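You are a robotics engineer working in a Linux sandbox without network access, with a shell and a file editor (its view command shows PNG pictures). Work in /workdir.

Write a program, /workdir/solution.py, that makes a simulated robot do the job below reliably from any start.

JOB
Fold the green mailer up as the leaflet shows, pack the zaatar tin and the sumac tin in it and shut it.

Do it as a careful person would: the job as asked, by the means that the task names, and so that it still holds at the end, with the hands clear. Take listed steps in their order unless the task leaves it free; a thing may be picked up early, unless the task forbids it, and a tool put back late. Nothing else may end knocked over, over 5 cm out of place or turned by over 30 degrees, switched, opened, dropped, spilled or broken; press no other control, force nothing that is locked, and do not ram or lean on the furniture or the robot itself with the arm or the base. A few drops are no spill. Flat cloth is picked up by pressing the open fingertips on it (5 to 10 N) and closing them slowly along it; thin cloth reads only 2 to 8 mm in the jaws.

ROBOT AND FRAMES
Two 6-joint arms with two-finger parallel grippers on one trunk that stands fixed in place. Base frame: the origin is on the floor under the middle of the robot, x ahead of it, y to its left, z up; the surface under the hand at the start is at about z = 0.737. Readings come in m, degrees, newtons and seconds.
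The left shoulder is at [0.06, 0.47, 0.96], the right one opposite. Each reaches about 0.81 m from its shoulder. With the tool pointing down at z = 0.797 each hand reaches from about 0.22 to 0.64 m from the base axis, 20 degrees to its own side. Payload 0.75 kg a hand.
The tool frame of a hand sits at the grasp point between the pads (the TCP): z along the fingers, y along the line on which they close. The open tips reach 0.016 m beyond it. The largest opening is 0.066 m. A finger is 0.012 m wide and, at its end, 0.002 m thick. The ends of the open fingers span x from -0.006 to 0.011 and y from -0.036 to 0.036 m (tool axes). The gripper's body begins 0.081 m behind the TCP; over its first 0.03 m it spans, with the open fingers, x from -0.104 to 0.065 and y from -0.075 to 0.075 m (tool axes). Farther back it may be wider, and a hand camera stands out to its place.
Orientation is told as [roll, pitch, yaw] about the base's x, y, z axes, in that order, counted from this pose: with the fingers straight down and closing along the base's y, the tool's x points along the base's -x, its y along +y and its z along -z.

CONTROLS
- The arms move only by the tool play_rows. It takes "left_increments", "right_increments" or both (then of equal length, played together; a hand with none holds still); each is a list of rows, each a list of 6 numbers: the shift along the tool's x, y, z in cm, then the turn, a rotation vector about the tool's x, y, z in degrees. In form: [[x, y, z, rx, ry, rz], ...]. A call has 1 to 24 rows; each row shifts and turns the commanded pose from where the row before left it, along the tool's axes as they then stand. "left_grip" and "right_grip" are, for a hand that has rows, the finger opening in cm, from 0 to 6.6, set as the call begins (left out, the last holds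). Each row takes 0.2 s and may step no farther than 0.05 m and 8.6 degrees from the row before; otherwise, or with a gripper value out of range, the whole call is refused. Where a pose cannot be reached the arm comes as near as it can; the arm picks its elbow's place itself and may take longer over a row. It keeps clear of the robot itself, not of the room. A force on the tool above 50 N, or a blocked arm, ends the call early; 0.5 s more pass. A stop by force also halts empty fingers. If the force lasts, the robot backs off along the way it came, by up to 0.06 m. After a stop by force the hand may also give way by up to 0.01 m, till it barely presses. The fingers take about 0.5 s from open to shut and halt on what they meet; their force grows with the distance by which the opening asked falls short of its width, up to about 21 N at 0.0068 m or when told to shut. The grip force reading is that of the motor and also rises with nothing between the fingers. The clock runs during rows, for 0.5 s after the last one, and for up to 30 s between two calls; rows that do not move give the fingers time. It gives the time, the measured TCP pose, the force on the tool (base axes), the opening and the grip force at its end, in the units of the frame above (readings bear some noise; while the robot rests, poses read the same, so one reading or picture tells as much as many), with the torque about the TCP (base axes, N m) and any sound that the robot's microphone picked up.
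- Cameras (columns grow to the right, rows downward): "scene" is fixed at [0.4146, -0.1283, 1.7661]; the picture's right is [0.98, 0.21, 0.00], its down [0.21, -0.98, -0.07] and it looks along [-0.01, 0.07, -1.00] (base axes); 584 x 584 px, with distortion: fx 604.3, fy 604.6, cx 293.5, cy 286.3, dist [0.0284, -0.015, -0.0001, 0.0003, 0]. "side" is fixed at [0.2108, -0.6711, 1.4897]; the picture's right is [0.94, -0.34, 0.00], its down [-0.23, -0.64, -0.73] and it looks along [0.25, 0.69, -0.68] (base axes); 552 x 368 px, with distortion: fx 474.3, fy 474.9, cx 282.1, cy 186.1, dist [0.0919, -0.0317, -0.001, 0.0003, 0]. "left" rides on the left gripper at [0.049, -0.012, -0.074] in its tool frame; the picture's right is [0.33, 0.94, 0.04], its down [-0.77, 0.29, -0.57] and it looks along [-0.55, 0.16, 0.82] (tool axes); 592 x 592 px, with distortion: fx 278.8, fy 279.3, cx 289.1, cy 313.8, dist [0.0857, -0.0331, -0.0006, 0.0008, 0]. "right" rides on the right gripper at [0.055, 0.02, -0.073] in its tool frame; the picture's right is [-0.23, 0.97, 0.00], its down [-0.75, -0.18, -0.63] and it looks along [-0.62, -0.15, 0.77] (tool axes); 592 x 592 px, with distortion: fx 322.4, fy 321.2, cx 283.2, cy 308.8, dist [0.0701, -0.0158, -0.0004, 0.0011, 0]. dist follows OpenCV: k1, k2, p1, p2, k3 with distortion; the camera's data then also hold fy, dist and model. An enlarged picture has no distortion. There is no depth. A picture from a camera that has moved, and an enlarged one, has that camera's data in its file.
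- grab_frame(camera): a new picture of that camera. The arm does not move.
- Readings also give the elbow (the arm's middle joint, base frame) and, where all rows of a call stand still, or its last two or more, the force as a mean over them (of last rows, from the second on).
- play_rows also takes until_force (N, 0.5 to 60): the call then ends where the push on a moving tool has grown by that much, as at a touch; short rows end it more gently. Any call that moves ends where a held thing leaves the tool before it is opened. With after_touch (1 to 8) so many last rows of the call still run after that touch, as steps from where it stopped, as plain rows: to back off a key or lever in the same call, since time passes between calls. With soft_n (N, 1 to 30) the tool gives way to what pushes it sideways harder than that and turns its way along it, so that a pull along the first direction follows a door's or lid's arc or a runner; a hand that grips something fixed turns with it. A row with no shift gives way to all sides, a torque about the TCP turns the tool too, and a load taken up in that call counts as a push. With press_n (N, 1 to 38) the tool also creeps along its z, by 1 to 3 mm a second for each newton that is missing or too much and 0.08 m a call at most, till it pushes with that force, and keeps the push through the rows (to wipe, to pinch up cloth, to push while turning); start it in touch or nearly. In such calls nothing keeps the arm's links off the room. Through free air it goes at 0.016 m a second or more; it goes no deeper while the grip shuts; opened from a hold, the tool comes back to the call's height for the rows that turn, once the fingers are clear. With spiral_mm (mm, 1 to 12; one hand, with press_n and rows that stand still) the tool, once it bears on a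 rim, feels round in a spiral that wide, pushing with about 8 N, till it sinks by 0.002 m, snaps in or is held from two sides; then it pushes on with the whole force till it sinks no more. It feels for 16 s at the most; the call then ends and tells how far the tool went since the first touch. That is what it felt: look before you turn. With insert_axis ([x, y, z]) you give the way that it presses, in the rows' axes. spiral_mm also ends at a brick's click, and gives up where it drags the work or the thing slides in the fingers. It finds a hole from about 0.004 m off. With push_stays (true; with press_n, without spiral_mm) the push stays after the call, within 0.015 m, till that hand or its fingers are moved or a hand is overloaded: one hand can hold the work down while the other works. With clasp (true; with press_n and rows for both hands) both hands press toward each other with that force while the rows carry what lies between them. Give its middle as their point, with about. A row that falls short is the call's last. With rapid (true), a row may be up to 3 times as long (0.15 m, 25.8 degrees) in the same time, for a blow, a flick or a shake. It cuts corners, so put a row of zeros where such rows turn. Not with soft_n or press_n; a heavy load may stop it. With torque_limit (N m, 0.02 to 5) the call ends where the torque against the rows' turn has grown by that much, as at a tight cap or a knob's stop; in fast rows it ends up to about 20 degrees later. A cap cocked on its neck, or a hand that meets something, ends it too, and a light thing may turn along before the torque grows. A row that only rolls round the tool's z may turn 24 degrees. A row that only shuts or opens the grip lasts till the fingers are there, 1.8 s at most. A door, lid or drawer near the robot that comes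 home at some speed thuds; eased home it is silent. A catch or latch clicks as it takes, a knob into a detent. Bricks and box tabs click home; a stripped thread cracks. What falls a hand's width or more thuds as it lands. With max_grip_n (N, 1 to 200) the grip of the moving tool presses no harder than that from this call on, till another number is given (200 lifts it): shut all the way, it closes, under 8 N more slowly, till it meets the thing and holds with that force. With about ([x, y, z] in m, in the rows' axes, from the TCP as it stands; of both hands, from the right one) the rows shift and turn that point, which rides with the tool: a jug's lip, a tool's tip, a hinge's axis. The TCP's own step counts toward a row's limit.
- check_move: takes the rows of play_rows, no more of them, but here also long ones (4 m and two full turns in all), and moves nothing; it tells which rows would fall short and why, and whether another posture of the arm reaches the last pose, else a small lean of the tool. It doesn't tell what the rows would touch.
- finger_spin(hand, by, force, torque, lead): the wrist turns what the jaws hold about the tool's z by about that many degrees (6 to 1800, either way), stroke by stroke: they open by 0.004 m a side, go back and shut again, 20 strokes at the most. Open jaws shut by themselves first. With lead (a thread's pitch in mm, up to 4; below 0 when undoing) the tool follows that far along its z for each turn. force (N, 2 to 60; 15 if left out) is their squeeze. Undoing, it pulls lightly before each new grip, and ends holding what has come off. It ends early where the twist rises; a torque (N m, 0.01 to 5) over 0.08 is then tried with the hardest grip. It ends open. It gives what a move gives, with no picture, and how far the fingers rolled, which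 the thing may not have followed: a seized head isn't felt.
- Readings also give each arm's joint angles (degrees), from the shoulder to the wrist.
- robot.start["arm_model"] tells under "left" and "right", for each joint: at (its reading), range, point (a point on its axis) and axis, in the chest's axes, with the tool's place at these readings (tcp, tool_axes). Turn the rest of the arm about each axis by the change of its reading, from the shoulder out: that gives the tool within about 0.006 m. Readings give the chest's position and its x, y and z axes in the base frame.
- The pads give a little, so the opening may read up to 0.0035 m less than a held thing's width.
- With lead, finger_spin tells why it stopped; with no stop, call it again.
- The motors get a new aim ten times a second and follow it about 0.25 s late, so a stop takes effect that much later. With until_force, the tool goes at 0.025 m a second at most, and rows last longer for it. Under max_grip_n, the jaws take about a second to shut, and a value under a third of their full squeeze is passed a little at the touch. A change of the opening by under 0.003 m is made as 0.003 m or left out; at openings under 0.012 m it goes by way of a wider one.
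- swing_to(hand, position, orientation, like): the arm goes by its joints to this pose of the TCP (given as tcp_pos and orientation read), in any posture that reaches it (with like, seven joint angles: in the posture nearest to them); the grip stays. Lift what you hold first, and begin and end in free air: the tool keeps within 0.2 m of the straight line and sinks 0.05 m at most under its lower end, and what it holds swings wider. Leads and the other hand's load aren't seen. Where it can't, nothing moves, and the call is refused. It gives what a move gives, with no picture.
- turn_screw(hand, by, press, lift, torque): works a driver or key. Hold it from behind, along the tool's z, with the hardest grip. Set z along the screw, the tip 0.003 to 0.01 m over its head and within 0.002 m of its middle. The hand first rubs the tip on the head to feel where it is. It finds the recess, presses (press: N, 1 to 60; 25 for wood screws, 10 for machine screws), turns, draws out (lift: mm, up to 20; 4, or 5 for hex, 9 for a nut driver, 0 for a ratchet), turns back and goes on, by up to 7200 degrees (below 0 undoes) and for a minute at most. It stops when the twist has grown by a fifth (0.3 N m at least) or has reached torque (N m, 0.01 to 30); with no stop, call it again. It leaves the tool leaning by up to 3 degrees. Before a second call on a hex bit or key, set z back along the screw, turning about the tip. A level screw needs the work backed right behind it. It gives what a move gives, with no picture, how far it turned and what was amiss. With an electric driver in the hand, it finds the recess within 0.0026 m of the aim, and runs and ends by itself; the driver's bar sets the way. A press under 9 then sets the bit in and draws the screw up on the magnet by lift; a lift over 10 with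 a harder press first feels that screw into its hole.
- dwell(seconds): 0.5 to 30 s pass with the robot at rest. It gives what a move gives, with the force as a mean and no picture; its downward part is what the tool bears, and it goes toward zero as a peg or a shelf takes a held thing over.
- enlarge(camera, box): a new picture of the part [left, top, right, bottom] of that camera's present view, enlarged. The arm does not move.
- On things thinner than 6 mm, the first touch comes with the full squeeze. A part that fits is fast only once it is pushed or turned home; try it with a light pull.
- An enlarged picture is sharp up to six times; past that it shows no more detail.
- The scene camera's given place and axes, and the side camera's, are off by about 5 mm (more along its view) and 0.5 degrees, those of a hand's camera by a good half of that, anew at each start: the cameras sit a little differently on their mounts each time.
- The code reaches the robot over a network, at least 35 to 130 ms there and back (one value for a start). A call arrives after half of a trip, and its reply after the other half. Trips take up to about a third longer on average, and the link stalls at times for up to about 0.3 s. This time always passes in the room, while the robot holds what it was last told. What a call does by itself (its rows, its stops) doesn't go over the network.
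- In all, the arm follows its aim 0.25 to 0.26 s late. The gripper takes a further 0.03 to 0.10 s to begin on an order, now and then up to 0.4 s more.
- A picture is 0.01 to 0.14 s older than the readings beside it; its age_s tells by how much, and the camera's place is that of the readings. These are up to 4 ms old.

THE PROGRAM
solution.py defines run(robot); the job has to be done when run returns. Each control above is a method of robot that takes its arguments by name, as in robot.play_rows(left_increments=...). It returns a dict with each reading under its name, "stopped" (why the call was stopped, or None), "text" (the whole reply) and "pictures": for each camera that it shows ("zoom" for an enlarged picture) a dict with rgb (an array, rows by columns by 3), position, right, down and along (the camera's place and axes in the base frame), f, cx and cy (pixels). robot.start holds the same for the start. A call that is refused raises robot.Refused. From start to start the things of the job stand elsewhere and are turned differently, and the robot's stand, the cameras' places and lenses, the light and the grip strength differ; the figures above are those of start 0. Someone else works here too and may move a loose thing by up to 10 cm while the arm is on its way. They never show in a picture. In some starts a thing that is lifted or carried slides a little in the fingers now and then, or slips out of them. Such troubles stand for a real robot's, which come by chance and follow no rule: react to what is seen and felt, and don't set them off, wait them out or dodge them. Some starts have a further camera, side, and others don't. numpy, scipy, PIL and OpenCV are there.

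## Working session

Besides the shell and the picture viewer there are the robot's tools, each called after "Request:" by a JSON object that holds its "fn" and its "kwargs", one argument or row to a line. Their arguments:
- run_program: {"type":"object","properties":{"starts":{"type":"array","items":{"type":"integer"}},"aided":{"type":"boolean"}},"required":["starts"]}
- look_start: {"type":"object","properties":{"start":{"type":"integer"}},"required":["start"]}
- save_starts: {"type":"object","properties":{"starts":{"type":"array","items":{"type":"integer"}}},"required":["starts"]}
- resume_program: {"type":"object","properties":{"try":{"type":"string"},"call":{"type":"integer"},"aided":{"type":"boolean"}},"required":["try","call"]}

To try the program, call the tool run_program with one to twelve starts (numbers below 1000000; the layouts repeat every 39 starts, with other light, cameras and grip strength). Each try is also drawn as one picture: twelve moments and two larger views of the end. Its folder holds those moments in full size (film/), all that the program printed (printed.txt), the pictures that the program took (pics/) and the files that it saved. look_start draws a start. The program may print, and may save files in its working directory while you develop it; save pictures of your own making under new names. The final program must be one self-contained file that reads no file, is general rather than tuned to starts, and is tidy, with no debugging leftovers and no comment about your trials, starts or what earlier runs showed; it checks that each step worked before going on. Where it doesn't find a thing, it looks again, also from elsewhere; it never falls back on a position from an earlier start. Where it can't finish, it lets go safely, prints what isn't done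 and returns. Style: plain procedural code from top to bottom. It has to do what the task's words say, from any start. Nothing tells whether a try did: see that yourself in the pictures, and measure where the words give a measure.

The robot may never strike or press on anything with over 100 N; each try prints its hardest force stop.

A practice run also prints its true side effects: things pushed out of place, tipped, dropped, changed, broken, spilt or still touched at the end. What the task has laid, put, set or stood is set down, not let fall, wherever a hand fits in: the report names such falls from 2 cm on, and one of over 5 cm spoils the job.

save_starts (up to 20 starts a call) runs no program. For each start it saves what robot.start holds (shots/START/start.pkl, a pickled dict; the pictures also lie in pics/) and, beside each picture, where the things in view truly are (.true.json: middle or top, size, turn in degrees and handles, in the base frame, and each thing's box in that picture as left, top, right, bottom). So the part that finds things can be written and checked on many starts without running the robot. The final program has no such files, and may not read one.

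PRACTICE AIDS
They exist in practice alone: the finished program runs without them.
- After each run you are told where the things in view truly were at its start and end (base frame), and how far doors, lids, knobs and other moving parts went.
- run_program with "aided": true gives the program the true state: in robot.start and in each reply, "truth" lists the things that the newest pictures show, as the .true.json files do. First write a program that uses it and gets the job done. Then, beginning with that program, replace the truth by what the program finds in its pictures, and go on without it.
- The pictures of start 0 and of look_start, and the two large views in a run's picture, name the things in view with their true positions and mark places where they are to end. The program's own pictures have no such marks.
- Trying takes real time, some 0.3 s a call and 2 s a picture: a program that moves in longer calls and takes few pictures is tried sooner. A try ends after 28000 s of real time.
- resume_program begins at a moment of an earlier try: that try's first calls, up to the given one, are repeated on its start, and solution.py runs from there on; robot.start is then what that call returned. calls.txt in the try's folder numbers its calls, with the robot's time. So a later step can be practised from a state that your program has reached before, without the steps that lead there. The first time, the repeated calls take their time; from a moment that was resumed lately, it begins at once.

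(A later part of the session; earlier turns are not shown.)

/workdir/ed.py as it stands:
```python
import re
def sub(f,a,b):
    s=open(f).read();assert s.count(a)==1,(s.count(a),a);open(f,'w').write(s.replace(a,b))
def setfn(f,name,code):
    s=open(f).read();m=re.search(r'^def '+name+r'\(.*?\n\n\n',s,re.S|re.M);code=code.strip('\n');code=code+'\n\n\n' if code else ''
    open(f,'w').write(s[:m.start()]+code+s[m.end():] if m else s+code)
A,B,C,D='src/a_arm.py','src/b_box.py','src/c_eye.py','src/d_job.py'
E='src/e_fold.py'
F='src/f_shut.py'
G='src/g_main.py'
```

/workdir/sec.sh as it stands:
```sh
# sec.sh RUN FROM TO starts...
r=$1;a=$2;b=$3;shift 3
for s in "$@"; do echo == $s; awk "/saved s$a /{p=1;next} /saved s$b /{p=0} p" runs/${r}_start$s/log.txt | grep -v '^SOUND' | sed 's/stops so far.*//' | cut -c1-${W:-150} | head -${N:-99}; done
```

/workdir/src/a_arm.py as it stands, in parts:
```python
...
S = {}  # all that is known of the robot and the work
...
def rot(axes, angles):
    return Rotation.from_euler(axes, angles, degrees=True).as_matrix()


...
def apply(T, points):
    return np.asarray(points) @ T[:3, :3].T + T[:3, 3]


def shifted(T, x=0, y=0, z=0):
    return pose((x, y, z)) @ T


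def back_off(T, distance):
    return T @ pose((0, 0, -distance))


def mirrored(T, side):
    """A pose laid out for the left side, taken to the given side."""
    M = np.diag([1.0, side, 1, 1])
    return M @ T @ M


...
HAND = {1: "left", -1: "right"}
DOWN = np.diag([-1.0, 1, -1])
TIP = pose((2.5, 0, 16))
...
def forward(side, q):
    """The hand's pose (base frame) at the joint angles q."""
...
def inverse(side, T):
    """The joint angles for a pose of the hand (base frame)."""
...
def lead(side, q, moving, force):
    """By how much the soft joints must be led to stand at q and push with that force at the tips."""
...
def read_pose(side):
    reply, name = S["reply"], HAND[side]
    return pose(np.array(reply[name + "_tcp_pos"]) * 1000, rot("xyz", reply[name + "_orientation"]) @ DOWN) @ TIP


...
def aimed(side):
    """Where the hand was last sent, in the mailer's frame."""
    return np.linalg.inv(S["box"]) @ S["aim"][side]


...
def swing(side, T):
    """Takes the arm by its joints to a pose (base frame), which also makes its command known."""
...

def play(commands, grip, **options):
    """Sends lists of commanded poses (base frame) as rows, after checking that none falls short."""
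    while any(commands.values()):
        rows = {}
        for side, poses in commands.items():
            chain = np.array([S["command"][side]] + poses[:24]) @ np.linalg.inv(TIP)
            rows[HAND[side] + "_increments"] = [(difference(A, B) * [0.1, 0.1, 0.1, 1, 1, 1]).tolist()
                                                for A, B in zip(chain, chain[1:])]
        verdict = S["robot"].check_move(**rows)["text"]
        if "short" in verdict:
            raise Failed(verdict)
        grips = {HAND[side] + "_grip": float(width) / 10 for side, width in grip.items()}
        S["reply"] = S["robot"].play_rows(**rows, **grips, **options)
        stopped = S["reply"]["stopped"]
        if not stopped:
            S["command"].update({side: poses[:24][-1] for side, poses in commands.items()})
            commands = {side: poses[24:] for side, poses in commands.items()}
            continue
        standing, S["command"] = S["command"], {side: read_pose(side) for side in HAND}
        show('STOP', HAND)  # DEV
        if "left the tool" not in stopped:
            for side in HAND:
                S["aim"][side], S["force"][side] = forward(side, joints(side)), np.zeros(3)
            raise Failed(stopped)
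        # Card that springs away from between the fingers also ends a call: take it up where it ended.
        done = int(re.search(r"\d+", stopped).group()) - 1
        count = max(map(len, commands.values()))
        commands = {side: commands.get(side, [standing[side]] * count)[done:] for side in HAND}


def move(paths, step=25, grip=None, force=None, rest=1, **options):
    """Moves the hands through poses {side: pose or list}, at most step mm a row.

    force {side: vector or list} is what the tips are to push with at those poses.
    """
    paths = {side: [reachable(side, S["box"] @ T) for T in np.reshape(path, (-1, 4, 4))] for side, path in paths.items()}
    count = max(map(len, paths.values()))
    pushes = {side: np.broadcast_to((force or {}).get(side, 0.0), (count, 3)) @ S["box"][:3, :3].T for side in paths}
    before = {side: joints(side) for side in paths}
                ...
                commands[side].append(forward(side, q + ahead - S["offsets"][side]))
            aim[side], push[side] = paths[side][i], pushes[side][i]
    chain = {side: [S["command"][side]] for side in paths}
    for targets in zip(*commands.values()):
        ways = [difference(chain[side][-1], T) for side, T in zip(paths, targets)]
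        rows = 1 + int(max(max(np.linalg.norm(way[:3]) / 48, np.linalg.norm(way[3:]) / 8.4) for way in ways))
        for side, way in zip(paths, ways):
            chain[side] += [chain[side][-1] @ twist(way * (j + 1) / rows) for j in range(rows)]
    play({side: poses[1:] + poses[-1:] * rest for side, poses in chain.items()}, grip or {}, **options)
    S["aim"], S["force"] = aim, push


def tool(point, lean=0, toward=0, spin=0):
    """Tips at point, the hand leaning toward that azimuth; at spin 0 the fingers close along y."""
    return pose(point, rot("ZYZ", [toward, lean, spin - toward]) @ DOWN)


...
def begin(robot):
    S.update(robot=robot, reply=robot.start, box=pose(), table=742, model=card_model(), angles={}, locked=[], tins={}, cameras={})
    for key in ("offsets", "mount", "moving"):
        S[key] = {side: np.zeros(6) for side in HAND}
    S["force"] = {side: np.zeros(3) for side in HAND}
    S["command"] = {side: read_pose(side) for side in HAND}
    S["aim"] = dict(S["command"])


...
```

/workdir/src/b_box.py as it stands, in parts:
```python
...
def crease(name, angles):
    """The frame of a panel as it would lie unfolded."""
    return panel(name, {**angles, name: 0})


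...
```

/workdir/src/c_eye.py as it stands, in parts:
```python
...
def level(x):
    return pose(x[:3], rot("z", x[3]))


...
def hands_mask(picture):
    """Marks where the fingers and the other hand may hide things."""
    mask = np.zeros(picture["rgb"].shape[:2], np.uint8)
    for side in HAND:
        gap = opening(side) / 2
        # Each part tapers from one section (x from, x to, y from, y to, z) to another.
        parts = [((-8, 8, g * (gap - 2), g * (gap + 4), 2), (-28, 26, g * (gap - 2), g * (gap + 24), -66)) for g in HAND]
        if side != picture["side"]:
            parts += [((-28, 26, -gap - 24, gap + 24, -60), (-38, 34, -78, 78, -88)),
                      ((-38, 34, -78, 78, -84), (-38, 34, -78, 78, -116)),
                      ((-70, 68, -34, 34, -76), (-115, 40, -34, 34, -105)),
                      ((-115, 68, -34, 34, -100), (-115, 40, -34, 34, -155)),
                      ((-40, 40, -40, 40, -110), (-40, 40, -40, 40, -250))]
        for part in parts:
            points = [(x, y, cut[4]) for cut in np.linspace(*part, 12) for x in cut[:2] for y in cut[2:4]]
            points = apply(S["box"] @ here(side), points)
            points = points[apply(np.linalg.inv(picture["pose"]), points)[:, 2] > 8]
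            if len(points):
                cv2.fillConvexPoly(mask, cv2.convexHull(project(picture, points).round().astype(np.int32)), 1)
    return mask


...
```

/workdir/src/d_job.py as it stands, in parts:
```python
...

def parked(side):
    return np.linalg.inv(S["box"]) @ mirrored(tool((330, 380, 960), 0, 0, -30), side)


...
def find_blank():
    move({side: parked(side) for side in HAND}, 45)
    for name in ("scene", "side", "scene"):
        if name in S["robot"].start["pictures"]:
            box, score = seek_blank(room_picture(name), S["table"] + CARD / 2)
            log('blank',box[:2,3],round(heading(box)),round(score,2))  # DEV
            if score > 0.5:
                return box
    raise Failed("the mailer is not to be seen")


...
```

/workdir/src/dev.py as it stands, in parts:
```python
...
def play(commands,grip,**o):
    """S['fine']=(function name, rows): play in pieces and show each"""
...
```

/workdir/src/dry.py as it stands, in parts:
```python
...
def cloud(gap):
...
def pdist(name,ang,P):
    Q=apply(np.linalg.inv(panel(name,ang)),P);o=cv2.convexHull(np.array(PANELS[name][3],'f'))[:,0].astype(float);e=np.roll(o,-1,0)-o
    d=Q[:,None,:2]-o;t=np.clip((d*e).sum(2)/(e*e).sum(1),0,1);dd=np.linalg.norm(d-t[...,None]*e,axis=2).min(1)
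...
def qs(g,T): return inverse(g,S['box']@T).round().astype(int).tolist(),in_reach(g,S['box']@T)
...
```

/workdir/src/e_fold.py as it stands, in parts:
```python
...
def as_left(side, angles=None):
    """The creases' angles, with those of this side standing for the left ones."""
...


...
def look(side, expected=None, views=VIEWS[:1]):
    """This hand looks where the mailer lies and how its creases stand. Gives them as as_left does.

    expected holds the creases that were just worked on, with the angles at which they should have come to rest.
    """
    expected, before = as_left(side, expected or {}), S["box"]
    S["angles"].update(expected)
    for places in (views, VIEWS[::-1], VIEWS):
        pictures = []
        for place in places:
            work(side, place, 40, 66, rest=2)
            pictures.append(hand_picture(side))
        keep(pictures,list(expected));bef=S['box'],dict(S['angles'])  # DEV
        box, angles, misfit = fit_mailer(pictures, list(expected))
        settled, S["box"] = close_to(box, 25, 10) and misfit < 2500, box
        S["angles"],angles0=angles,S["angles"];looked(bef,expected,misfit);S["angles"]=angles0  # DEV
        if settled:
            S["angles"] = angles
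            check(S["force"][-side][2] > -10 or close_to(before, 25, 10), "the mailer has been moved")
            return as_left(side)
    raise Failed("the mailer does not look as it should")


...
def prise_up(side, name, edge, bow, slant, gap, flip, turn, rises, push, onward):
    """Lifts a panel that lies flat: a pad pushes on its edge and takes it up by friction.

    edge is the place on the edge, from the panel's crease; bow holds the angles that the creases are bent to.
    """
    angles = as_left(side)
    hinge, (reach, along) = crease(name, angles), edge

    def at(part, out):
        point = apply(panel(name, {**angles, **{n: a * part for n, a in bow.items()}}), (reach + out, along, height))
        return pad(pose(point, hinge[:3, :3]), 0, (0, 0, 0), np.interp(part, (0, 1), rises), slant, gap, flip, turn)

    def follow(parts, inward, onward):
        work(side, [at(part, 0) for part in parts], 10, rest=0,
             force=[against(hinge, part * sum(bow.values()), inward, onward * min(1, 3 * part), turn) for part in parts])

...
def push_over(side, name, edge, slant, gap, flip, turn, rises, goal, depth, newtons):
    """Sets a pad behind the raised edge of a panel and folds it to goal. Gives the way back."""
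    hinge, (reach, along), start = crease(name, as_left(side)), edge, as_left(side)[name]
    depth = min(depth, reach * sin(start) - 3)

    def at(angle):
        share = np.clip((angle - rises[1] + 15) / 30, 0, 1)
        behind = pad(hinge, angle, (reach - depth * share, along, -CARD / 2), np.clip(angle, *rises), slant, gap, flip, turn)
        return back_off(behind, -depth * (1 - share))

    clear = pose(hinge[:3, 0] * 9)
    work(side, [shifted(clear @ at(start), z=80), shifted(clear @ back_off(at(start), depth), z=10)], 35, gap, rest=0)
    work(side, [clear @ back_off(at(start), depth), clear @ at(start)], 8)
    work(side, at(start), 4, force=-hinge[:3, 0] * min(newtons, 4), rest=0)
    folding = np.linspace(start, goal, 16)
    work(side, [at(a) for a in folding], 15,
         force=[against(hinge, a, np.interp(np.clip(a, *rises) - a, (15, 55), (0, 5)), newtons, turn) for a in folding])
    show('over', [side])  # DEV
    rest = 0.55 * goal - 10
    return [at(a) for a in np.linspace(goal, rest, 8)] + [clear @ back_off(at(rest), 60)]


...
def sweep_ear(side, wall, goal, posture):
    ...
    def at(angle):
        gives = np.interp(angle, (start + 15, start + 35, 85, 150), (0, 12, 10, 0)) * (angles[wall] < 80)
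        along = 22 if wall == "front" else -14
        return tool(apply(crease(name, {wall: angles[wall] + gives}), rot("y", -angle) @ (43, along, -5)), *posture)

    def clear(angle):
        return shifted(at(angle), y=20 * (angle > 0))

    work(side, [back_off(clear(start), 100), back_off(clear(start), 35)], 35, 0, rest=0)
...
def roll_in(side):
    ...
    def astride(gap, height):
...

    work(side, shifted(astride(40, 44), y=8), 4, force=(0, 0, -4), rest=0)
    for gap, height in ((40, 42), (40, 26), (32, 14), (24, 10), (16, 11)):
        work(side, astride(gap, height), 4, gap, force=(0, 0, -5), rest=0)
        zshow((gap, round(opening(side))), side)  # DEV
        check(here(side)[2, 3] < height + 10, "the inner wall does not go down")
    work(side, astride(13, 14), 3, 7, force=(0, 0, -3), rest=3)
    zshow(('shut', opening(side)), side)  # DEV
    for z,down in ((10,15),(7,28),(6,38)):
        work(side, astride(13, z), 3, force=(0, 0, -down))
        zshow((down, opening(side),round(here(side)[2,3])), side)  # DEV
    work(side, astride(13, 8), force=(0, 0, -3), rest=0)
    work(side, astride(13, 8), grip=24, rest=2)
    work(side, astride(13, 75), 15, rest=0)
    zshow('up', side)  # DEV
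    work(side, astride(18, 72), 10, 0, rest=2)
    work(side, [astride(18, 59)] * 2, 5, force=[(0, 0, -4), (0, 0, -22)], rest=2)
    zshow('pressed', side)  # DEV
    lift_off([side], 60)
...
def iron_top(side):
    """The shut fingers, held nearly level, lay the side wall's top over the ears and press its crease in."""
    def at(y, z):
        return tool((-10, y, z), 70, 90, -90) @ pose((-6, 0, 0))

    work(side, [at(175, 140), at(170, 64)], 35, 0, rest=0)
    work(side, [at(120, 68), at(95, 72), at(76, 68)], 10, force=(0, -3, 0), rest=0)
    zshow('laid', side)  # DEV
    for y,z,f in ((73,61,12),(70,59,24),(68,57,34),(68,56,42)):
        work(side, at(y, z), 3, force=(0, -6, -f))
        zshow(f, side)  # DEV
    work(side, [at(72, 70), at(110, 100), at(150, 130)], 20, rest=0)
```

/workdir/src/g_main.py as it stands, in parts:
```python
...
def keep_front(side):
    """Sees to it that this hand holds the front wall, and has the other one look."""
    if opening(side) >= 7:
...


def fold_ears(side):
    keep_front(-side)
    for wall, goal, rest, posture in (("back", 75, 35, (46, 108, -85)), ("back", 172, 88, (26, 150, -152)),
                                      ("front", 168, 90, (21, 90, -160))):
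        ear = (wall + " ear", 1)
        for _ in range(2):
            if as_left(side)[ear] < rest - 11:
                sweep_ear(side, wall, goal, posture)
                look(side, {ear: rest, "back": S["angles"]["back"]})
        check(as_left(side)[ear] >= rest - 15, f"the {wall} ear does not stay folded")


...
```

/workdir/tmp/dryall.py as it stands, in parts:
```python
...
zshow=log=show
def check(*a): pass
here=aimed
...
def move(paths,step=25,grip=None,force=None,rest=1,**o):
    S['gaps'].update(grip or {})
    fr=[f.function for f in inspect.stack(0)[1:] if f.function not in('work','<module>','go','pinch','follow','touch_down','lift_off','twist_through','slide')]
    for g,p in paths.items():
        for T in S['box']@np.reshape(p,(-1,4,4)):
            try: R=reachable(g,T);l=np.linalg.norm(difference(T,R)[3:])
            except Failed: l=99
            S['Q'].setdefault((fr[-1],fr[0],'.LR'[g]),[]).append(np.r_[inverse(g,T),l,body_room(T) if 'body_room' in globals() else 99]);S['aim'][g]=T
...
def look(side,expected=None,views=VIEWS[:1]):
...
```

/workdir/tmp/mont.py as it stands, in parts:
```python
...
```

```bash
cd /workdir && W=170 sh sec.sh 076 5 7 33 13 22 2 5 19 27 | head -90; cat > tmp/t11.py <<'EOF'
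exec(open('src/fake.py').read())
S['box']=level((394,-40,743,0))
name=('back ear',1)
def at(back,angle,post,along,r=43): return tool(apply(crease(name,{'back':back}),rot('y',-angle)@(r,-along,-5)),*post)
c,lab=cloud(0)
for post,along,st,r in (((46,108,-85),14,-20,43),((55,85,-95),28,-25,43),((55,80,-100),28,-30,43),((50,70,-110),28,-25,43),((50,70,-110),24,-25,46),((58,70,-110),30,-25,43),((58,90,-90),30,-25,43)):
  print(post,along,st,r)
  for back in (45,55,66,72):
    ang={'back':back,'front':90};T=at(back,st,post,along,r)
    d=[min(pdist(n,ang,apply(back_off(T,b),c)).min() for b in range(0,60,4)) for n in (name,('wing',1))]
    P=apply(T,c)
    print('   ',back,np.round(d),T[:3,3].round(),'low',P[:,2].min().round(),P[~np.char.startswith(lab,'t'),2].min().round(),qs(1,T),qs(-1,mirrored(T,-1)))
EOF
python tmp/t11.py
```

```text
== 33
L10 wingL=-3/0 546
swept Le[0,-2,0]F[-4,4,3] box[4,-2,-2,-2,0] back=21
L11 front=97/89 back=19 fearL=3/0 bearL=-12/-1 [5, -2, -2] 1362
STOP Le[15,-9,4]F[3,-3,-2] Re[3,-1,1]F[0,-1,1] box[3,-3,-2,-1,0] back=10 bearR=-0 
FAIL t 428.1 stopped in row 4 (left hand): the force on the tool passed its limit at 50 N (the readings are from after the  fold_ears:1441 sweep_ear:1082
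L12 front=67/50 back=8/23 lid=-5? tuck=-1? outerL=-22/0 topL=2 innerL=17/0 fearL=10/0 bearL=-39/-1 wingL=-12/0 outerR=3 topR=4/-0 bearR=3/-0 ERR[  0.2 -12.1   2.5]t18 [16
L13 front=70/50 back=31/23 lid=-38? tuck=3? outerL=-18/0 innerL=16/0 fearL=10/0 bearL=-37/-1 outerR=-7/0 topR=3 innerR=10/0 fearR=41/34 bearR=25/-0 wingR=-17? ERR[-6.8  4
L14 front=88/80 back=35/24 lid=-25? outerL=-6/0 topL=4/-0 innerL=19/0 fearL=19/0 bearL=-32/-1 outerR=-6/1 innerR=10/0 fearR=41/34 bearR=17/0 wingR=-10? ERR[-0.4 -1.9 -0.4
swept Le[0,-5,12]F[-3,4,2] box[6,-7,6,-1,8] front=81 back=8 bearL=-0 outerR=1 
L15 front=90/81 back=17/8 outerL=-10/1 innerL=17/0 fearL=21/0 bearL=9/-0 outerR=-5/1 innerR=10/0 fearR=41/34 bearR=10/1 ERR[-4.2 -3.5  0.2]t8 [9, -4, -2] 1649
swept Le[-1,-4,11]F[-4,4,3] box[-3,-3,6,0,8] back=17 bearR=1 
L16 front=91/81 back=24/17 outerL=-8/1 innerL=16/0 fearL=22/0 bearL=15/-0 outerR=-3/1 innerR=10/0 fearR=41/34 bearR=4/1 ERR[-2.3 -1.9 -0.4]t8 1490
FAIL t 500.7 the back ear does not stay folded fold_ears:1443
L17 front=96/52 back=1/23 lid=1? tuck=-4? outerL=-12/1 topL=-2 innerL=18/0 fearL=106/0 bearL=-19/-0 wingL=-10? outerR=1 innerR=10/0 fearR=41/34 bearR=4/1 ERR[ 7.2 -6.3  2
L18 front=90/52 back=14/23 lid=-20? tuck=-1? outerL=-6/1 innerL=18/0 fearL=106/0 bearL=-15/-0 outerR=-17/1 topR=1 innerR=17/0 fearR=42/34 bearR=-28/1 wingR=-16? ERR[-3.8 
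FAIL t 529.3 the fingers missed the card fold_ears:1435 keep_front:1430 hold_front:1093 pinch:1052
== 13
L10 innerR=3/0 1413
swept Le[2,2,3]F[1,2,-4] box[1,1,-1,0,0] back=70 bearL=73
L11 back=63 bearL=36 wingL=-3/0 innerR=3/0 1457
swept Le[-2,1,1]F[-7,8,2]  back=52 bearL=164
L12 back=53 bearL=85 wingL=-3/0 innerR=3/0 ERR[-0.2  2.6 -0.2]t0 1872
swept Le[7,5,4]F[8,-6,-4] box[0,2,-1,0,0] fearL=172 bearL=85
L13 back=52 fearL=90 wingL=-3/0 innerR=3/0 ERR[ 0.2  2.5 -0.2]t0 1913
saved s6 t 442.4
L14 innerR=3/0 wingR=7/1 283
swept Re[0,1,2]F[0,-1,-4] box[3,2,-1,1,0] back=26 fearL=90
L15 back=27 outerR=-3/0 innerR=3/0 bearR=7/-2 [3, 1, 1] 278
swept Re[1,1,2]F[2,-1,-4] box[4,3,-1,3,0] front=86 back=24
L16 back=26 outerL=-3/0 bearR=4/-2 [4, 3, 2] 235
FAIL t 499.1 the back ear does not stay folded fold_ears:1443
L17 front=102/50 back=5/32 lid=29? tuck=95? outerL=-17/0 topL=4/-0 innerL=14/0 fearL=101/84 bearL=79/85 wingL=-10? bearR=5/-1 wingR=-5? ERR[-0.5 -6.6  2.3]t17 [10, 11, -4
L18 front=77/50 back=13/32 lid=2? tuck=-4? outerL=-16/0 topL=4/-0 innerL=14/0 fearL=101/84 bearL=79/85 outerR=-9/0 topR=0 innerR=13/0 fearR=39/33 bearR=-22/-1 wingR=3? ER
L19 back=27/32 lid=7? outerL=-16/0 topL=4/-0 innerL=14/0 fearL=101/83 bearL=80/85 wingL=-2? outerR=-6/1 innerR=13/0 fearR=35 bearR=-22/-1 [-6, 11, -1] 326
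STOP Le[-5,8,-10]F[-2,3,2] Re[9,-2,3]F[4,2,-1] box[3,4,-1,1,0] front=88 back=32 fearL=83 
FAIL t 535.9 stopped in row 3 (right hand): the force on the tool passed its limit at 78 N (the readings are from after the fold_ears:1441 sweep_ear:1082
L20 front=83/50 back=28? lid=3? tuck=109? outerL=-19/0 topL=4/-0 innerL=20/0 fearL=0/83 bearL=89/85 wingL=-4? outerR=-4/1 innerR=13/0 bearR=-16/-1 wingR=-2/1 ERR[-3.5 -6.
L21 front=70/50 back=17? lid=8? tuck=106? outerL=0 topL=2 innerL=0 fearL=1/83 bearL=87 wingL=-47? outerR=-3/1 innerR=13/0 fearR=37/33 bearR=-17/-1 wingR=9/1 ERR[-16.1   4
L22 front=70/50 back=19? lid=2? tuck=102? outerL=1 topL=4/-0 innerL=1 fearL=1/83 bearL=87 wingL=-47? outerR=-5/1 innerR=14/0 fearR=37/33 bearR=-15/-1 wingR=7/1 ERR[-14.4 
== 22
L15 front=86 back=68/63 lid=13? wingL=-10/-0 wingR=-17? [2, 3, 1] 1766
swept Le[3,1,1]F[-3,5,4] box[-1,-5,-1,-1,0] front=88 back=67 bearL=71
L16 back=66/61 outerL=-4/0 bearL=34 wingL=-11/-0 outerR=-3/0 wingR=-12? 1864
swept Le[-3,-3,2]F[-6,7,2] box[-1,-6,-1,-3,0] back=50 bearL=158
L17 back=46/50 lid=9? bearL=82 wingR=-5? [-1, -5, -2] 1986
swept Le[9,3,3]F[8,-7,-4] box[0,-1,-1,1,0] fearL=172 bearL=82
L18 back=47 fearL=90 1694
saved s6 t 530.4
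L19 wingL=-6? wingR=-3/1 69
swept Re[0,0,1]F[-1,0,-3] box[2,0,-1,0,0] front=89 back=26 fearL=91 bearR=-2
L20 back=25 tuck=-11? bearR=6/-2 [3, 2, 1] 74
swept Re[1,-1,1]F[0,0,-5] box[1,0,-1,0,0] back=19
L21 back=18 bearR=-1 58
FAIL t 587.5 the back ear does not stay folded fold_ears:1443
L22 front=111/51 back=3/21 lid=-4? tuck=-1? outerL=-16/0 topL=3/-0 innerL=12/0 fearL=111/86 bearL=87/82 wingL=-4? ERR[ 0.9 -7.1  2.5]t21 [6, 8, -4] 3078
L23 front=69/51 back=-5? lid=5? tuck=-4? outerL=-4/0 topL=2 innerL=2 fearL=0/86 bearL=84 wingL=-20? ERR[-16.4   2.8   0.1]t21 [17, -9, 2] 3213
L24 front=73/51 back=-0/21 lid=-2? tuck=-1? outerL=-2 topL=2 innerL=6/0 fearL=-0/86 bearL=84 wingL=-18? innerR=5/0 fearR=37/32 ERR[-14.3   1.3  -0.2]t21 2867
== 2
L11 107
swept Le[5,3,1]F[0,3,-3] box[-2,-2,-1,0,0] back=72 bearL=71
L12 back=62 bearL=36 150
swept Le[1,-2,1]F[-7,9,2] box[0,-3,-1,-1,0] back=55 bearL=168
L13 back=52 bearL=86 220
swept Le[10,3,2]F[8,-6,-4] box[0,-1,-1,0,0] fearL=172 bearL=88
L14 back=52 fearL=91 246
saved s6 t 416.8
L15 78
swept Re[3,-2,1]F[1,-2,-5] box[0,-3,-1,-1,0] back=63 fearL=91 bearR=73
L16 back=61 bearR=39 43
swept Re[1,0,1]F[-6,-6,2] box[0,-1,-1,0,0] back=56 bearR=168
L17 back=54 bearR=87 84
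swept Re[9,-5,1]F[8,4,-4] box[0,-2,-1,-1,0] fearR=172 bearR=88
L18 back=52/56 fearR=92 74
== 5
L10 wingL=-3/0 wingR=-5? 170
swept Le[6,3,1]F[-4,5,4] box[0,0,0,0,0] back=80 bearL=66
L11 back=64 bearL=33 wingL=-4/0 155
swept Le[-1,-1,1]F[-6,8,3] box[1,0,0,-1,0] back=54 bearL=164
L12 back=53 bearL=84 wingL=-4/0 [1, -3, -1] 174
swept Le[10,5,1]F[8,-7,-3] box[1,2,0,1,0] fearL=172 bearL=86
L13 back=53 fearL=89 wingL=-4/0 226
saved s6 t 421.8
L14 wingR=-3/1 126
swept Re[5,-1,0]F[0,-1,-5] box[-1,2,0,0,0] back=66 fearL=90 bearR=72
L15 back=63 bearR=39/35 wingR=-4/1 124
swept Re[1,0,0]F[-6,-6,1] box[0,2,0,1,0] back=54 bearR=169
L16 back=54 bearR=89 wingR=-4/1 118
swept Re[8,-4,2]F[8,4,-5] box[0,2,0,0,0] fearR=172 bearR=88
L17 back=53 fearR=93 wingR=-4/1 88
(46, 108, -85) 14 -20 43
    45 [-1. 44.] [ 83. 129.  -4.] low -8.0 -2.0 ([-33, 45, 97, -92, 27, 135], np.True_) ([23, 41, 107, 94, 33, -146], np.True_)
    55 [-1. 40.] [ 83. 129.   0.] low -4.0 2.0 ([-33, 45, 97, -91, 27, 134], np.True_) ([23, 41, 107, 93, 33, -145], np.True_)
    66 [-1. 34.] [ 82. 129.   5.] low 0.0 6.0 ([-33, 44, 98, -91, 27, 133], np.True_) ([23, 40, 107, 92, 33, -144], np.True_)
    72 [-1. 21.] [ 82. 129.   7.] low 3.0 9.0 ([-33, 44, 98, -90, 27, 133], np.True_) ([23, 39, 108, 92, 33, -144], np.True_)
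(55, 85, -95) 28 -25 43
    45 [-1. 36.] [ 95. 127.   4.] low -7.0 -7.0 ([-25, 55, 81, -75, 53, 124], np.True_) ([16, 51, 89, 73, 57, -132], np.True_)
    55 [ 2. 36.] [ 94. 127.  10.] low -1.0 -1.0 ([-25, 54, 81, -75, 53, 123], np.True_) ([16, 50, 90, 73, 57, -131], np.True_)
    66 [ 6. 28.] [ 91. 127.  16.] low 6.0 6.0 ([-25, 52, 82, -75, 53, 123], np.True_) ([16, 49, 91, 73, 57, -131], np.True_)
    72 [ 9. 27.] [ 89. 127.  20.] low 9.0 9.0 ([-25, 52, 83, -75, 53, 123], np.True_) ([16, 48, 92, 73, 57, -131], np.True_)
(55, 80, -100) 28 -30 43
    45 [ 1. 33.] [ 97. 125.   2.] low -9.0 -9.0 ([-25, 58, 74, -70, 57, 121], np.True_) ([16, 53, 84, 68, 61, -130], np.True_)
    55 [ 5. 32.] [ 96. 125.   8.] low -2.0 -2.0 ([-25, 56, 75, -70, 58, 121], np.True_) ([16, 52, 84, 68, 61, -129], np.True_)
    66 [10. 24.] [ 94. 125.  15.] low 5.0 5.0 ([-25, 55, 76, -70, 58, 121], np.True_) ([16, 51, 85, 68, 62, -129], np.True_)
    72 [12. 25.] [ 92. 125.  19.] low 8.0 8.0 ([-25, 54, 77, -70, 57, 121], np.True_) ([16, 50, 86, 68, 61, -129], np.True_)
(50, 70, -110) 28 -25 43
    45 [ 0. 22.] [ 95. 127.   4.] low -1.0 2.0 ([-25, 60, 65, -57, 65, 115], np.True_) ([17, 55, 76, 56, 67, -125], np.True_)
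    55 [ 4. 24.] [ 94. 127.  10.] low 5.0 8.0 ([-25, 59, 65, -57, 65, 115], np.True_) ([17, 54, 76, 56, 67, -124], np.True_)
    66 [ 8. 14.] [ 91. 127.  16.] low 12.0 15.0 ([-25, 58, 67, -57, 65, 115], np.True_) ([17, 53, 78, 56, 67, -124], np.True_)
    72 [11. 17.] [ 89. 127.  20.] low 15.0 18.0 ([-26, 57, 67, -57, 65, 115], np.True_) ([17, 52, 78, 56, 67, -124], np.True_)
(50, 70, -110) 24 -25 46
    45 [ 0. 25.] [ 93. 130.   0.] low -5.0 -2.0 ([-25, 60, 66, -58, 65, 116], np.True_) ([17, 55, 76, 56, 67, -126], np.True_)
    55 [ 4. 25.] [ 92. 130.   6.] low 1.0 4.0 ([-25, 59, 66, -58, 65, 116], np.True_) ([17, 54, 77, 56, 67, -125], np.True_)
    66 [ 9. 14.] [ 91. 130.  12.] low 8.0 10.0 ([-25, 58, 67, -58, 65, 116], np.True_) ([17, 53, 78, 56, 67, -125], np.True_)
    72 [11. 16.] [ 89. 130.  15.] low 11.0 14.0 ([-25, 57, 68, -58, 65, 116], np.True_) ([17, 53, 78, 56, 67, -125], np.True_)
(58, 70, -110) 30 -25 43
    45 [ 4. 32.] [ 96. 127.   5.] low -11.0 -11.0 ([-23, 63, 63, -65, 69, 121], np.True_) ([15, 59, 73, 62, 73, -129], np.True_)
    55 [ 7. 32.] [ 95. 127.  12.] low -4.0 -4.0 ([-23, 62, 64, -65, 69, 121], np.True_) ([15, 57, 74, 62, 73, -129], np.True_)
    66 [11. 28.] [ 92. 127.  18.] low 2.0 2.0 ([-24, 61, 66, -65, 69, 121], np.True_) ([15, 56, 76, 62, 73, -129], np.True_)
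    72 [13. 31.] [ 90. 127.  22.] low 6.0 6.0 ([-24, 60, 67, -65, 69, 121], np.True_) ([15, 55, 77, 62, 72, -129], np.True_)
(58, 90, -90) 30 -25 43
    45 [-1. 37.] [ 96. 127.   5.] low -11.0 -11.0 ([-25, 54, 85, -84, 51, 129], np.True_) ([16, 50, 93, 81, 56, -136], np.True_)
    55 [ 2. 38.] [ 95. 127.  12.] low -4.0 -4.0 ([-25, 53, 86, -84, 51, 129], np.True_) ([16, 49, 94, 81, 56, -136], np.True_)
    66 [ 6. 36.] [ 92. 127.  18.] low 2.0 2.0 ([-25, 51, 87, -84, 50, 129], np.True_) ([16, 48, 95, 81, 56, -136], np.True_)
    72 [ 8. 35.] [ 90. 127.  22.] low 6.0 6.0 ([-25, 51, 88, -84, 50, 129], np.True_) ([16, 47, 96, 81, 56, -136], np.True_)
```

```bash
cd /workdir && cp -r src src_076 && cat > tmp/e.py <<'EOF'
from ed import *
# 1 re-anchoring
setfn(A,'swing','''
def pin(side):
    """Makes an arm's command known by swinging it there. It is not known well at the start or after a stop."""
    if side in S["adrift"]:
        tcp, name = S["command"][side] @ np.linalg.inv(TIP), HAND[side]
        angles = Rotation.from_matrix(tcp[:3, :3] @ DOWN).as_euler("xyz", degrees=True)
        S["reply"] = S["robot"].swing_to(hand=name, position=(tcp[:3, 3] / 1000).tolist(), orientation=angles.tolist(),
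                                         like=S["reply"][name + "_joint angles"])
        S["adrift"].remove(side)


def guess_commands():
    """The robot holds its arms where they have come to stand."""
    for side in HAND:
        q = inverse(side, read_pose(side))
        S["command"][side] = forward(side, q + 0.75 * lead(side, q, 0, (0, 0, 0)))
    S["adrift"] = set(HAND)
''')
sub(A,'''        standing, S["command"] = S["command"], {side: read_pose(side) for side in HAND}
''','''        standing = dict(S["command"])
        guess_commands()
''')
sub(A,'''    S["command"] = {side: read_pose(side) for side in HAND}
    S["aim"] = dict(S["command"])
''','''    S["aim"], S["command"] = {side: read_pose(side) for side in HAND}, {}
    guess_commands()
''')
sub(D,'''    for side in HAND:
        swing(side, parked(side))
    free''','''    free''')
sub(D,'''def parked(side):
    return np.linalg.inv(S["box"]) @ mirrored(tool((330, 380, 960), 0, 0, -30), side)
''','''def park(*sides):
    move({side: np.linalg.inv(S["box"]) @ mirrored(tool((330, 380, 960), 0, 0, -30), side) for side in sides}, 45)
    for side in sides:
        pin(side)
''')
import re
for f in (D,G):
    s=open(f).read()
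    s=s.replace('move({side: parked(side) for side in HAND}, 45)','park(*HAND)')
    s=re.sub(r'move\(\{(-?1|side): parked\((-?1|side)\)\}, 45\)',r'park(\1)',s)
    open(f,'w').write(s)
# holder leans against the push
setfn(A,'work','''
def work(side, path, step=25, grip=None, force=(0, 0, 0), rest=1):
    """Moves one hand through poses laid out for the left side. A hand that holds the work down leans against its push."""
    paths, forces = {side: mirrored(np.reshape(path, (-1, 4, 4)), side)}, {side: np.array(force) * (1, side, 1)}
    holds = S["force"][-side] @ S["aim"][-side][:3, 2] > 16
    if holds and (forces[side][..., :2].any() or S["force"][-side][:2].any()):
        paths[-side] = [aimed(-side)] * len(paths[side])
        forces[-side] = forces[side] * (-0.6, -0.6, 0) + S["force"][-side] * (0, 0, 1)
    move(paths, step, None if grip is None else {side: grip}, forces, rest)
''')
sub(A,'def move(paths, step=25, grip=None, force=None, rest=1, **options):','def move(paths, step=25, grip=None, force=None, rest=1):')
sub(A,'grip or {}, **options)','grip or {})')
sub(A,'def play(commands, grip, **options):','def play(commands, grip):')
sub(A,'**rows, **grips, **options)','**rows, **grips)')
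# 2 crease drift
sub(E,'''            work(side, place, 40, 66, rest=2)
''','''            work(side, place, 40, 66, rest=2)
            pin(side)
''')
sub(E,'''            S["angles"] = angles
            check''','''            S["angles"] = {name: max(angle, 0) if S["angles"].get(name) or angle > 12 else 0 for name, angle in angles.items()}
            check''')
sub(E,'misfit < 2500','misfit < 3500')
sub(E,'''    angles = as_left(side)
    hinge, (reach, along) = crease(name, angles), edge
''','''    angles = {**as_left(side), **dict.fromkeys(bow, 0)}
    hinge, (reach, along) = crease(name, angles), edge
''')
# 4 back ear
sub(E,'rest = 0.55 * goal - 10\n','rest = max(0.55 * goal - 10, start + 5)\n')
sub(E,'''        return tool(apply(crease(name, {wall: angles[wall] + gives}), rot("y", -angle) @ (43, along, -5)), *posture)

    def clear(angle):
        return shifted(at(angle), y=20 * (angle > 0))
''','''        x, y, z = apply(crease(name, {wall: angles[wall] + gives}), rot("y", -angle) @ (43, along, -5))
        behind = np.interp(angle, (-5, 15), (24, 0)) * (wall == "back")
        return level((x, y, max(z, 7), -behind)) @ tool((0, 0, 0), *posture)

    def clear(angle):
        return shifted(at(angle), 18 * (angle <= 0 and wall == "back"), 20 * (angle > 0))
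''')
sub(G,'''def fold_ears(side):
''','''def fold_ears(side):
    if S["angles"]["back"] < 57 and S["angles"]["back ear", side] < 24:
        keep_front(1)
        work(-1, push_over(-1, "back", (158, 98), 25, 40, 1, 10, (80, 92), 96, 20, 1), 20)
        check(look(-1, {"back": 65})["back"] > 45, "the back wall fell back")
''')
# 5 iron
sub(E,'''    for y,z,f in ((73,61,12),(70,59,24),(68,57,34),(68,56,42)):
        work(side, at(y, z), 3, force=(0, -6, -f))
        zshow(f, side)  # DEV
''','''    for y, z, newtons in ((73, 61, 12), (70, 59, 24), (68, 57, 32), (68, 56, 39)):
        if newtons < 35 or here(side)[2, 3] > 54.5:
            work(side, at(y, z), 3, force=(0, -6, -newtons))
            zshow((newtons, round(here(side)[2, 3], 1)), side)  # DEV
''')
sub(E,'''    for z,down in ((10,15),(7,28),(6,38)):
        work(side, astride(13, z), 3, force=(0, 0, -down))
        zshow((down, opening''','''    for height, newtons in ((10, 15), (7, 28), (6, 38)):
        work(side, astride(13, height), 3, force=(0, 0, -newtons))
        zshow((newtons, opening''')
EOF
PYTHONPATH=. python tmp/e.py; grep -n "parked" src/*.py tmp/dryall.py; W=170 sh sec.sh 076 11 14 5 19; W=170 sh sec.sh 076 16 20 19; W=200 sh sec.sh 076 0 2 24; head -20 runs/076_start24/log.txt
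```

```text
src/fake.py:5:for g in HAND: S['aim'][g]=S['box']@parked(g)
tmp/dryall.py:28:    for g in HAND: S['aim'][g]=S['box']@parked(g)
== 5
L34 topL=90/81 topR=90/86 ERR[-2.9  3.3 -1.3]t0 321
L35 topL=90/81 innerL=90/98 topR=90/86 [5, 14, -2] 146
saved s12 t 898.1
L36 topL=90/81 innerL=90/98 topR=90/86 [1, -4, 1] 464
tin zaatar 60 [-0.5  0.   0. ]
at Le[6,-6,19]F[-8,4,34] box[-2,4,0,-1,0]
('grip', 36.3) Le[10,-8,18]F[-7,5,22] 
FAIL t 913.7 the fingers missed the zaatar tin pack:1488 pack_tin:1248 take_tin:1230
L37 lid=-0 tuck=1 topL=90/81 innerL=90/98 wingL=0 topR=90/86 wingR=3/-0 ERR[-2.5  3.1 -1.6]t0 925
L38 lid=1 tuck=1 topL=90/81 innerL=90/98 topR=90/86 wingR=-0 [-2, 4, -1] 171
L39 topL=90/81 innerL=90/98 topR=90/86 [1, -3, 1] 987
tin zaatar 60 [-1.  0.  0.]
at Le[5,-6,19]F[-8,3,30] 
('grip', 0.0) Le[11,-8,18]F[-2,1,20] 
FAIL t 941.3 the fingers missed the zaatar tin pack:1488 pack_tin:1248 take_tin:1230
L40 lid=-0 tuck=1 topL=90/81 innerL=90/98 wingL=-0 topR=90/86 ERR[-2.1  3.1 -1.6]t0 1550
L41 lid=0? tuck=2 topL=90/81 innerL=90/98 topR=90/86 wingR=-0 [-2, 5, -1] 290
L42 topL=90/81 innerL=90/98 topR=90/86 [1, -3, 1] 1508
tin zaatar 60 [-0.5  0.   0. ]
at Le[5,-5,19]F[-8,6,23] 
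('grip', 0.0) Le[7,-7,18]F[-5,3,20] 
FAIL t 968.2 the fingers missed the zaatar tin pack:1488 pack_tin:1248 take_tin:1230
== 19
L34 topR=90/94 innerR=90/85 ERR[-2.5  3.1 -0.3]t0 736
L35 topR=90/94 76
saved s12 t 875.4
L36 topR=90/94 ERR[-1.9  3.1 -0.5]t0 [1, -5, 1] 1258
tin zaatar 60 [0.5 0.5 0. ]
at Le[0,1,-1]F[1,-2,2] box[-1,3,0,-1,0]
('grip', 54.699999999999996) Le[0,0,-1]F[4,-3,0] 
('over', 54.699999999999996) Le[-2,0,1]F[-6,12,0] 
('down', 54.699999999999996) Le[-1,1,1]F[6,-12,2] box[-3,1,0,0,0]
saved s13 t 906.0
L37 topR=90/94 innerR=90/85 ERR[-2.3  2.9 -0.6]t0 [-2, -6, 2] 1127
tin sumac 60 [0. 1. 0.]
at Le[0,1,-1]F[0,-1,4] box[-2,3,0,-1,0]
('grip', 55.1) Le[1,-1,0]F[-2,2,2] 
('over', 55.1) Le[-1,-2,0]F[-4,7,2] 
('down', 55.1) Le[-1,0,0]F[6,-9,1] box[-4,5,0,-1,0]
== 19
slid Re[1,-3,2]F[-5,-4,2] box[0,1,0,0,0]
board [432.6 268.2] 3 [216. 118.] 0.99
slid Le[-24,-22,-1]F[5,-7,-4] box[8,63,0,6,0]
board [436.2  58.9] -6 [214.  96.] 0.33
board [439.5 105.4] 75 [186.  99.] 0.33
board [427.2  60.2] -9 [236.  96.] 0.39
FAIL t 1119.7 the board is not to be seen put_board_back:1521 find_board:819
board [436.1  51.1] -10 [214.  97.] 0.32
board [439.8 106.4] 75 [188.  99.] 0.32
board [437.8  59.7] -7 [214.  96.] 0.38
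FAIL t 1141.1 the board is not to be seen put_board_back:1521 find_board:819
board [437.3  57.5] -10 [214.  96.] 0.33
board [439.7 105.9] 75 [187.  99.] 0.34
board [426.2  60.4] -9 [236.  96.] 0.4
FAIL t 1157.6 the board is not to be seen put_board_back:1521 find_board:819
== 24
blank [339.  -22.7] 52 0.89
board [238.1 247.2] 68 [218. 114.] 0.78
FAIL t 14.0 the left arm does not reach make_room:915 clear_board:869 from_shoulder:767
blank [339.  -22.7] 52 0.89
board [237.  243.8] 68 [221. 114.] 0.73
FAIL t 28.0 the left arm does not reach make_room:915 clear_board:869 from_shoulder:767
blank [339.  -22.7] 52 0.89
board [237.1 245.4] 68 [224. 114.] 0.72
FAIL t 42.1 the left arm does not reach make_room:915 clear_board:869 from_shoulder:767
```

```bash
cd /workdir && ls runs/076_start19 | head -80 | tr '\n' ' '; ls runs/076_start19/film; tail -42 runs/076_start19/calls.txt | cut -c1-150 | head -5; ls runs/076_start19/pics | tail -16
```

```text
calls.txt film film.png log.txt look01.pkl look02.pkl look03.pkl look04.pkl look05.pkl look06.pkl look07.pkl look08.pkl look09.pkl look10.pkl look11.pkl look12.pkl look13.pkl look14.pkl look15.pkl look16.pkl look17.pkl look18.pkl look19.pkl look20.pkl look21.pkl look22.pkl look23.pkl look24.pkl look25.pkl look26.pkl look27.pkl look28.pkl look29.pkl look30.pkl look31.pkl look32.pkl look33.pkl look34.pkl look35.pkl look36.pkl look37.pkl look38.pkl look39.pkl look40.pkl look41.pkl look42.pkl look43.pkl pics printed.txt s1.pkl s10.pkl s11.pkl s12.pkl s13.pkl s14.pkl s15.pkl s16.pkl s2.pkl s3.pkl s4.pkl s5.pkl s6.pkl s7.pkl s8.pkl s9.pkl solution.py 00_0s.png
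01_30s.png
02_68s.png
03_110s.png
04_175s.png
05_270s.png
06_423s.png
07_527s.png
08_650s.png
09_801s.png
10_985s.png
11_1159s.png
1022 1110.9 s check_move
1023 1112.3 s play_rows
1024 1112.3 s grab_frame
1025 1113.3 s check_move
1026 1115.3 s play_rows
940_zoom.json
940_zoom.png
949_zoom.json
949_zoom.png
952_zoom.json
952_zoom.png
955_zoom.json
955_zoom.png
969_zoom.json
969_zoom.png
974_zoom.json
974_zoom.png
979_right.json
979_right.png
988_zoom.json
988_zoom.png
```

```bash
cd /workdir && sed -n '990,1024p' runs/076_start19/calls.txt | grep -v check_move | cut -c1-100 | tr '\n' ';'; python tmp/mont.py tmp/m.png 2 500 runs/076_start19/film/00_0s.png runs/076_start19/film/11_1159s.png
```

```text
990 1078.8 s play_rows;992 1079.7 s play_rows;994 1083.7 s play_rows;996 1084.7 s play_rows;998 1086.6 s play_rows;1000 1088.8 s play_rows;1002 1092.0 s play_rows;1003 1092.1 s grab_frame;1005 1094.1 s play_rows;1007 1095.5 s play_rows;1009 1096.6 s play_rows;1011 1098.5 s play_rows;1013 1099.3 s play_rows;1015 1104.8 s play_rows;1017 1106.3 s play_rows;1019 1108.4 s play_rows;1021 1110.8 s play_rows;1023 1112.3 s play_rows;1024 1112.3 s grab_frame;
```

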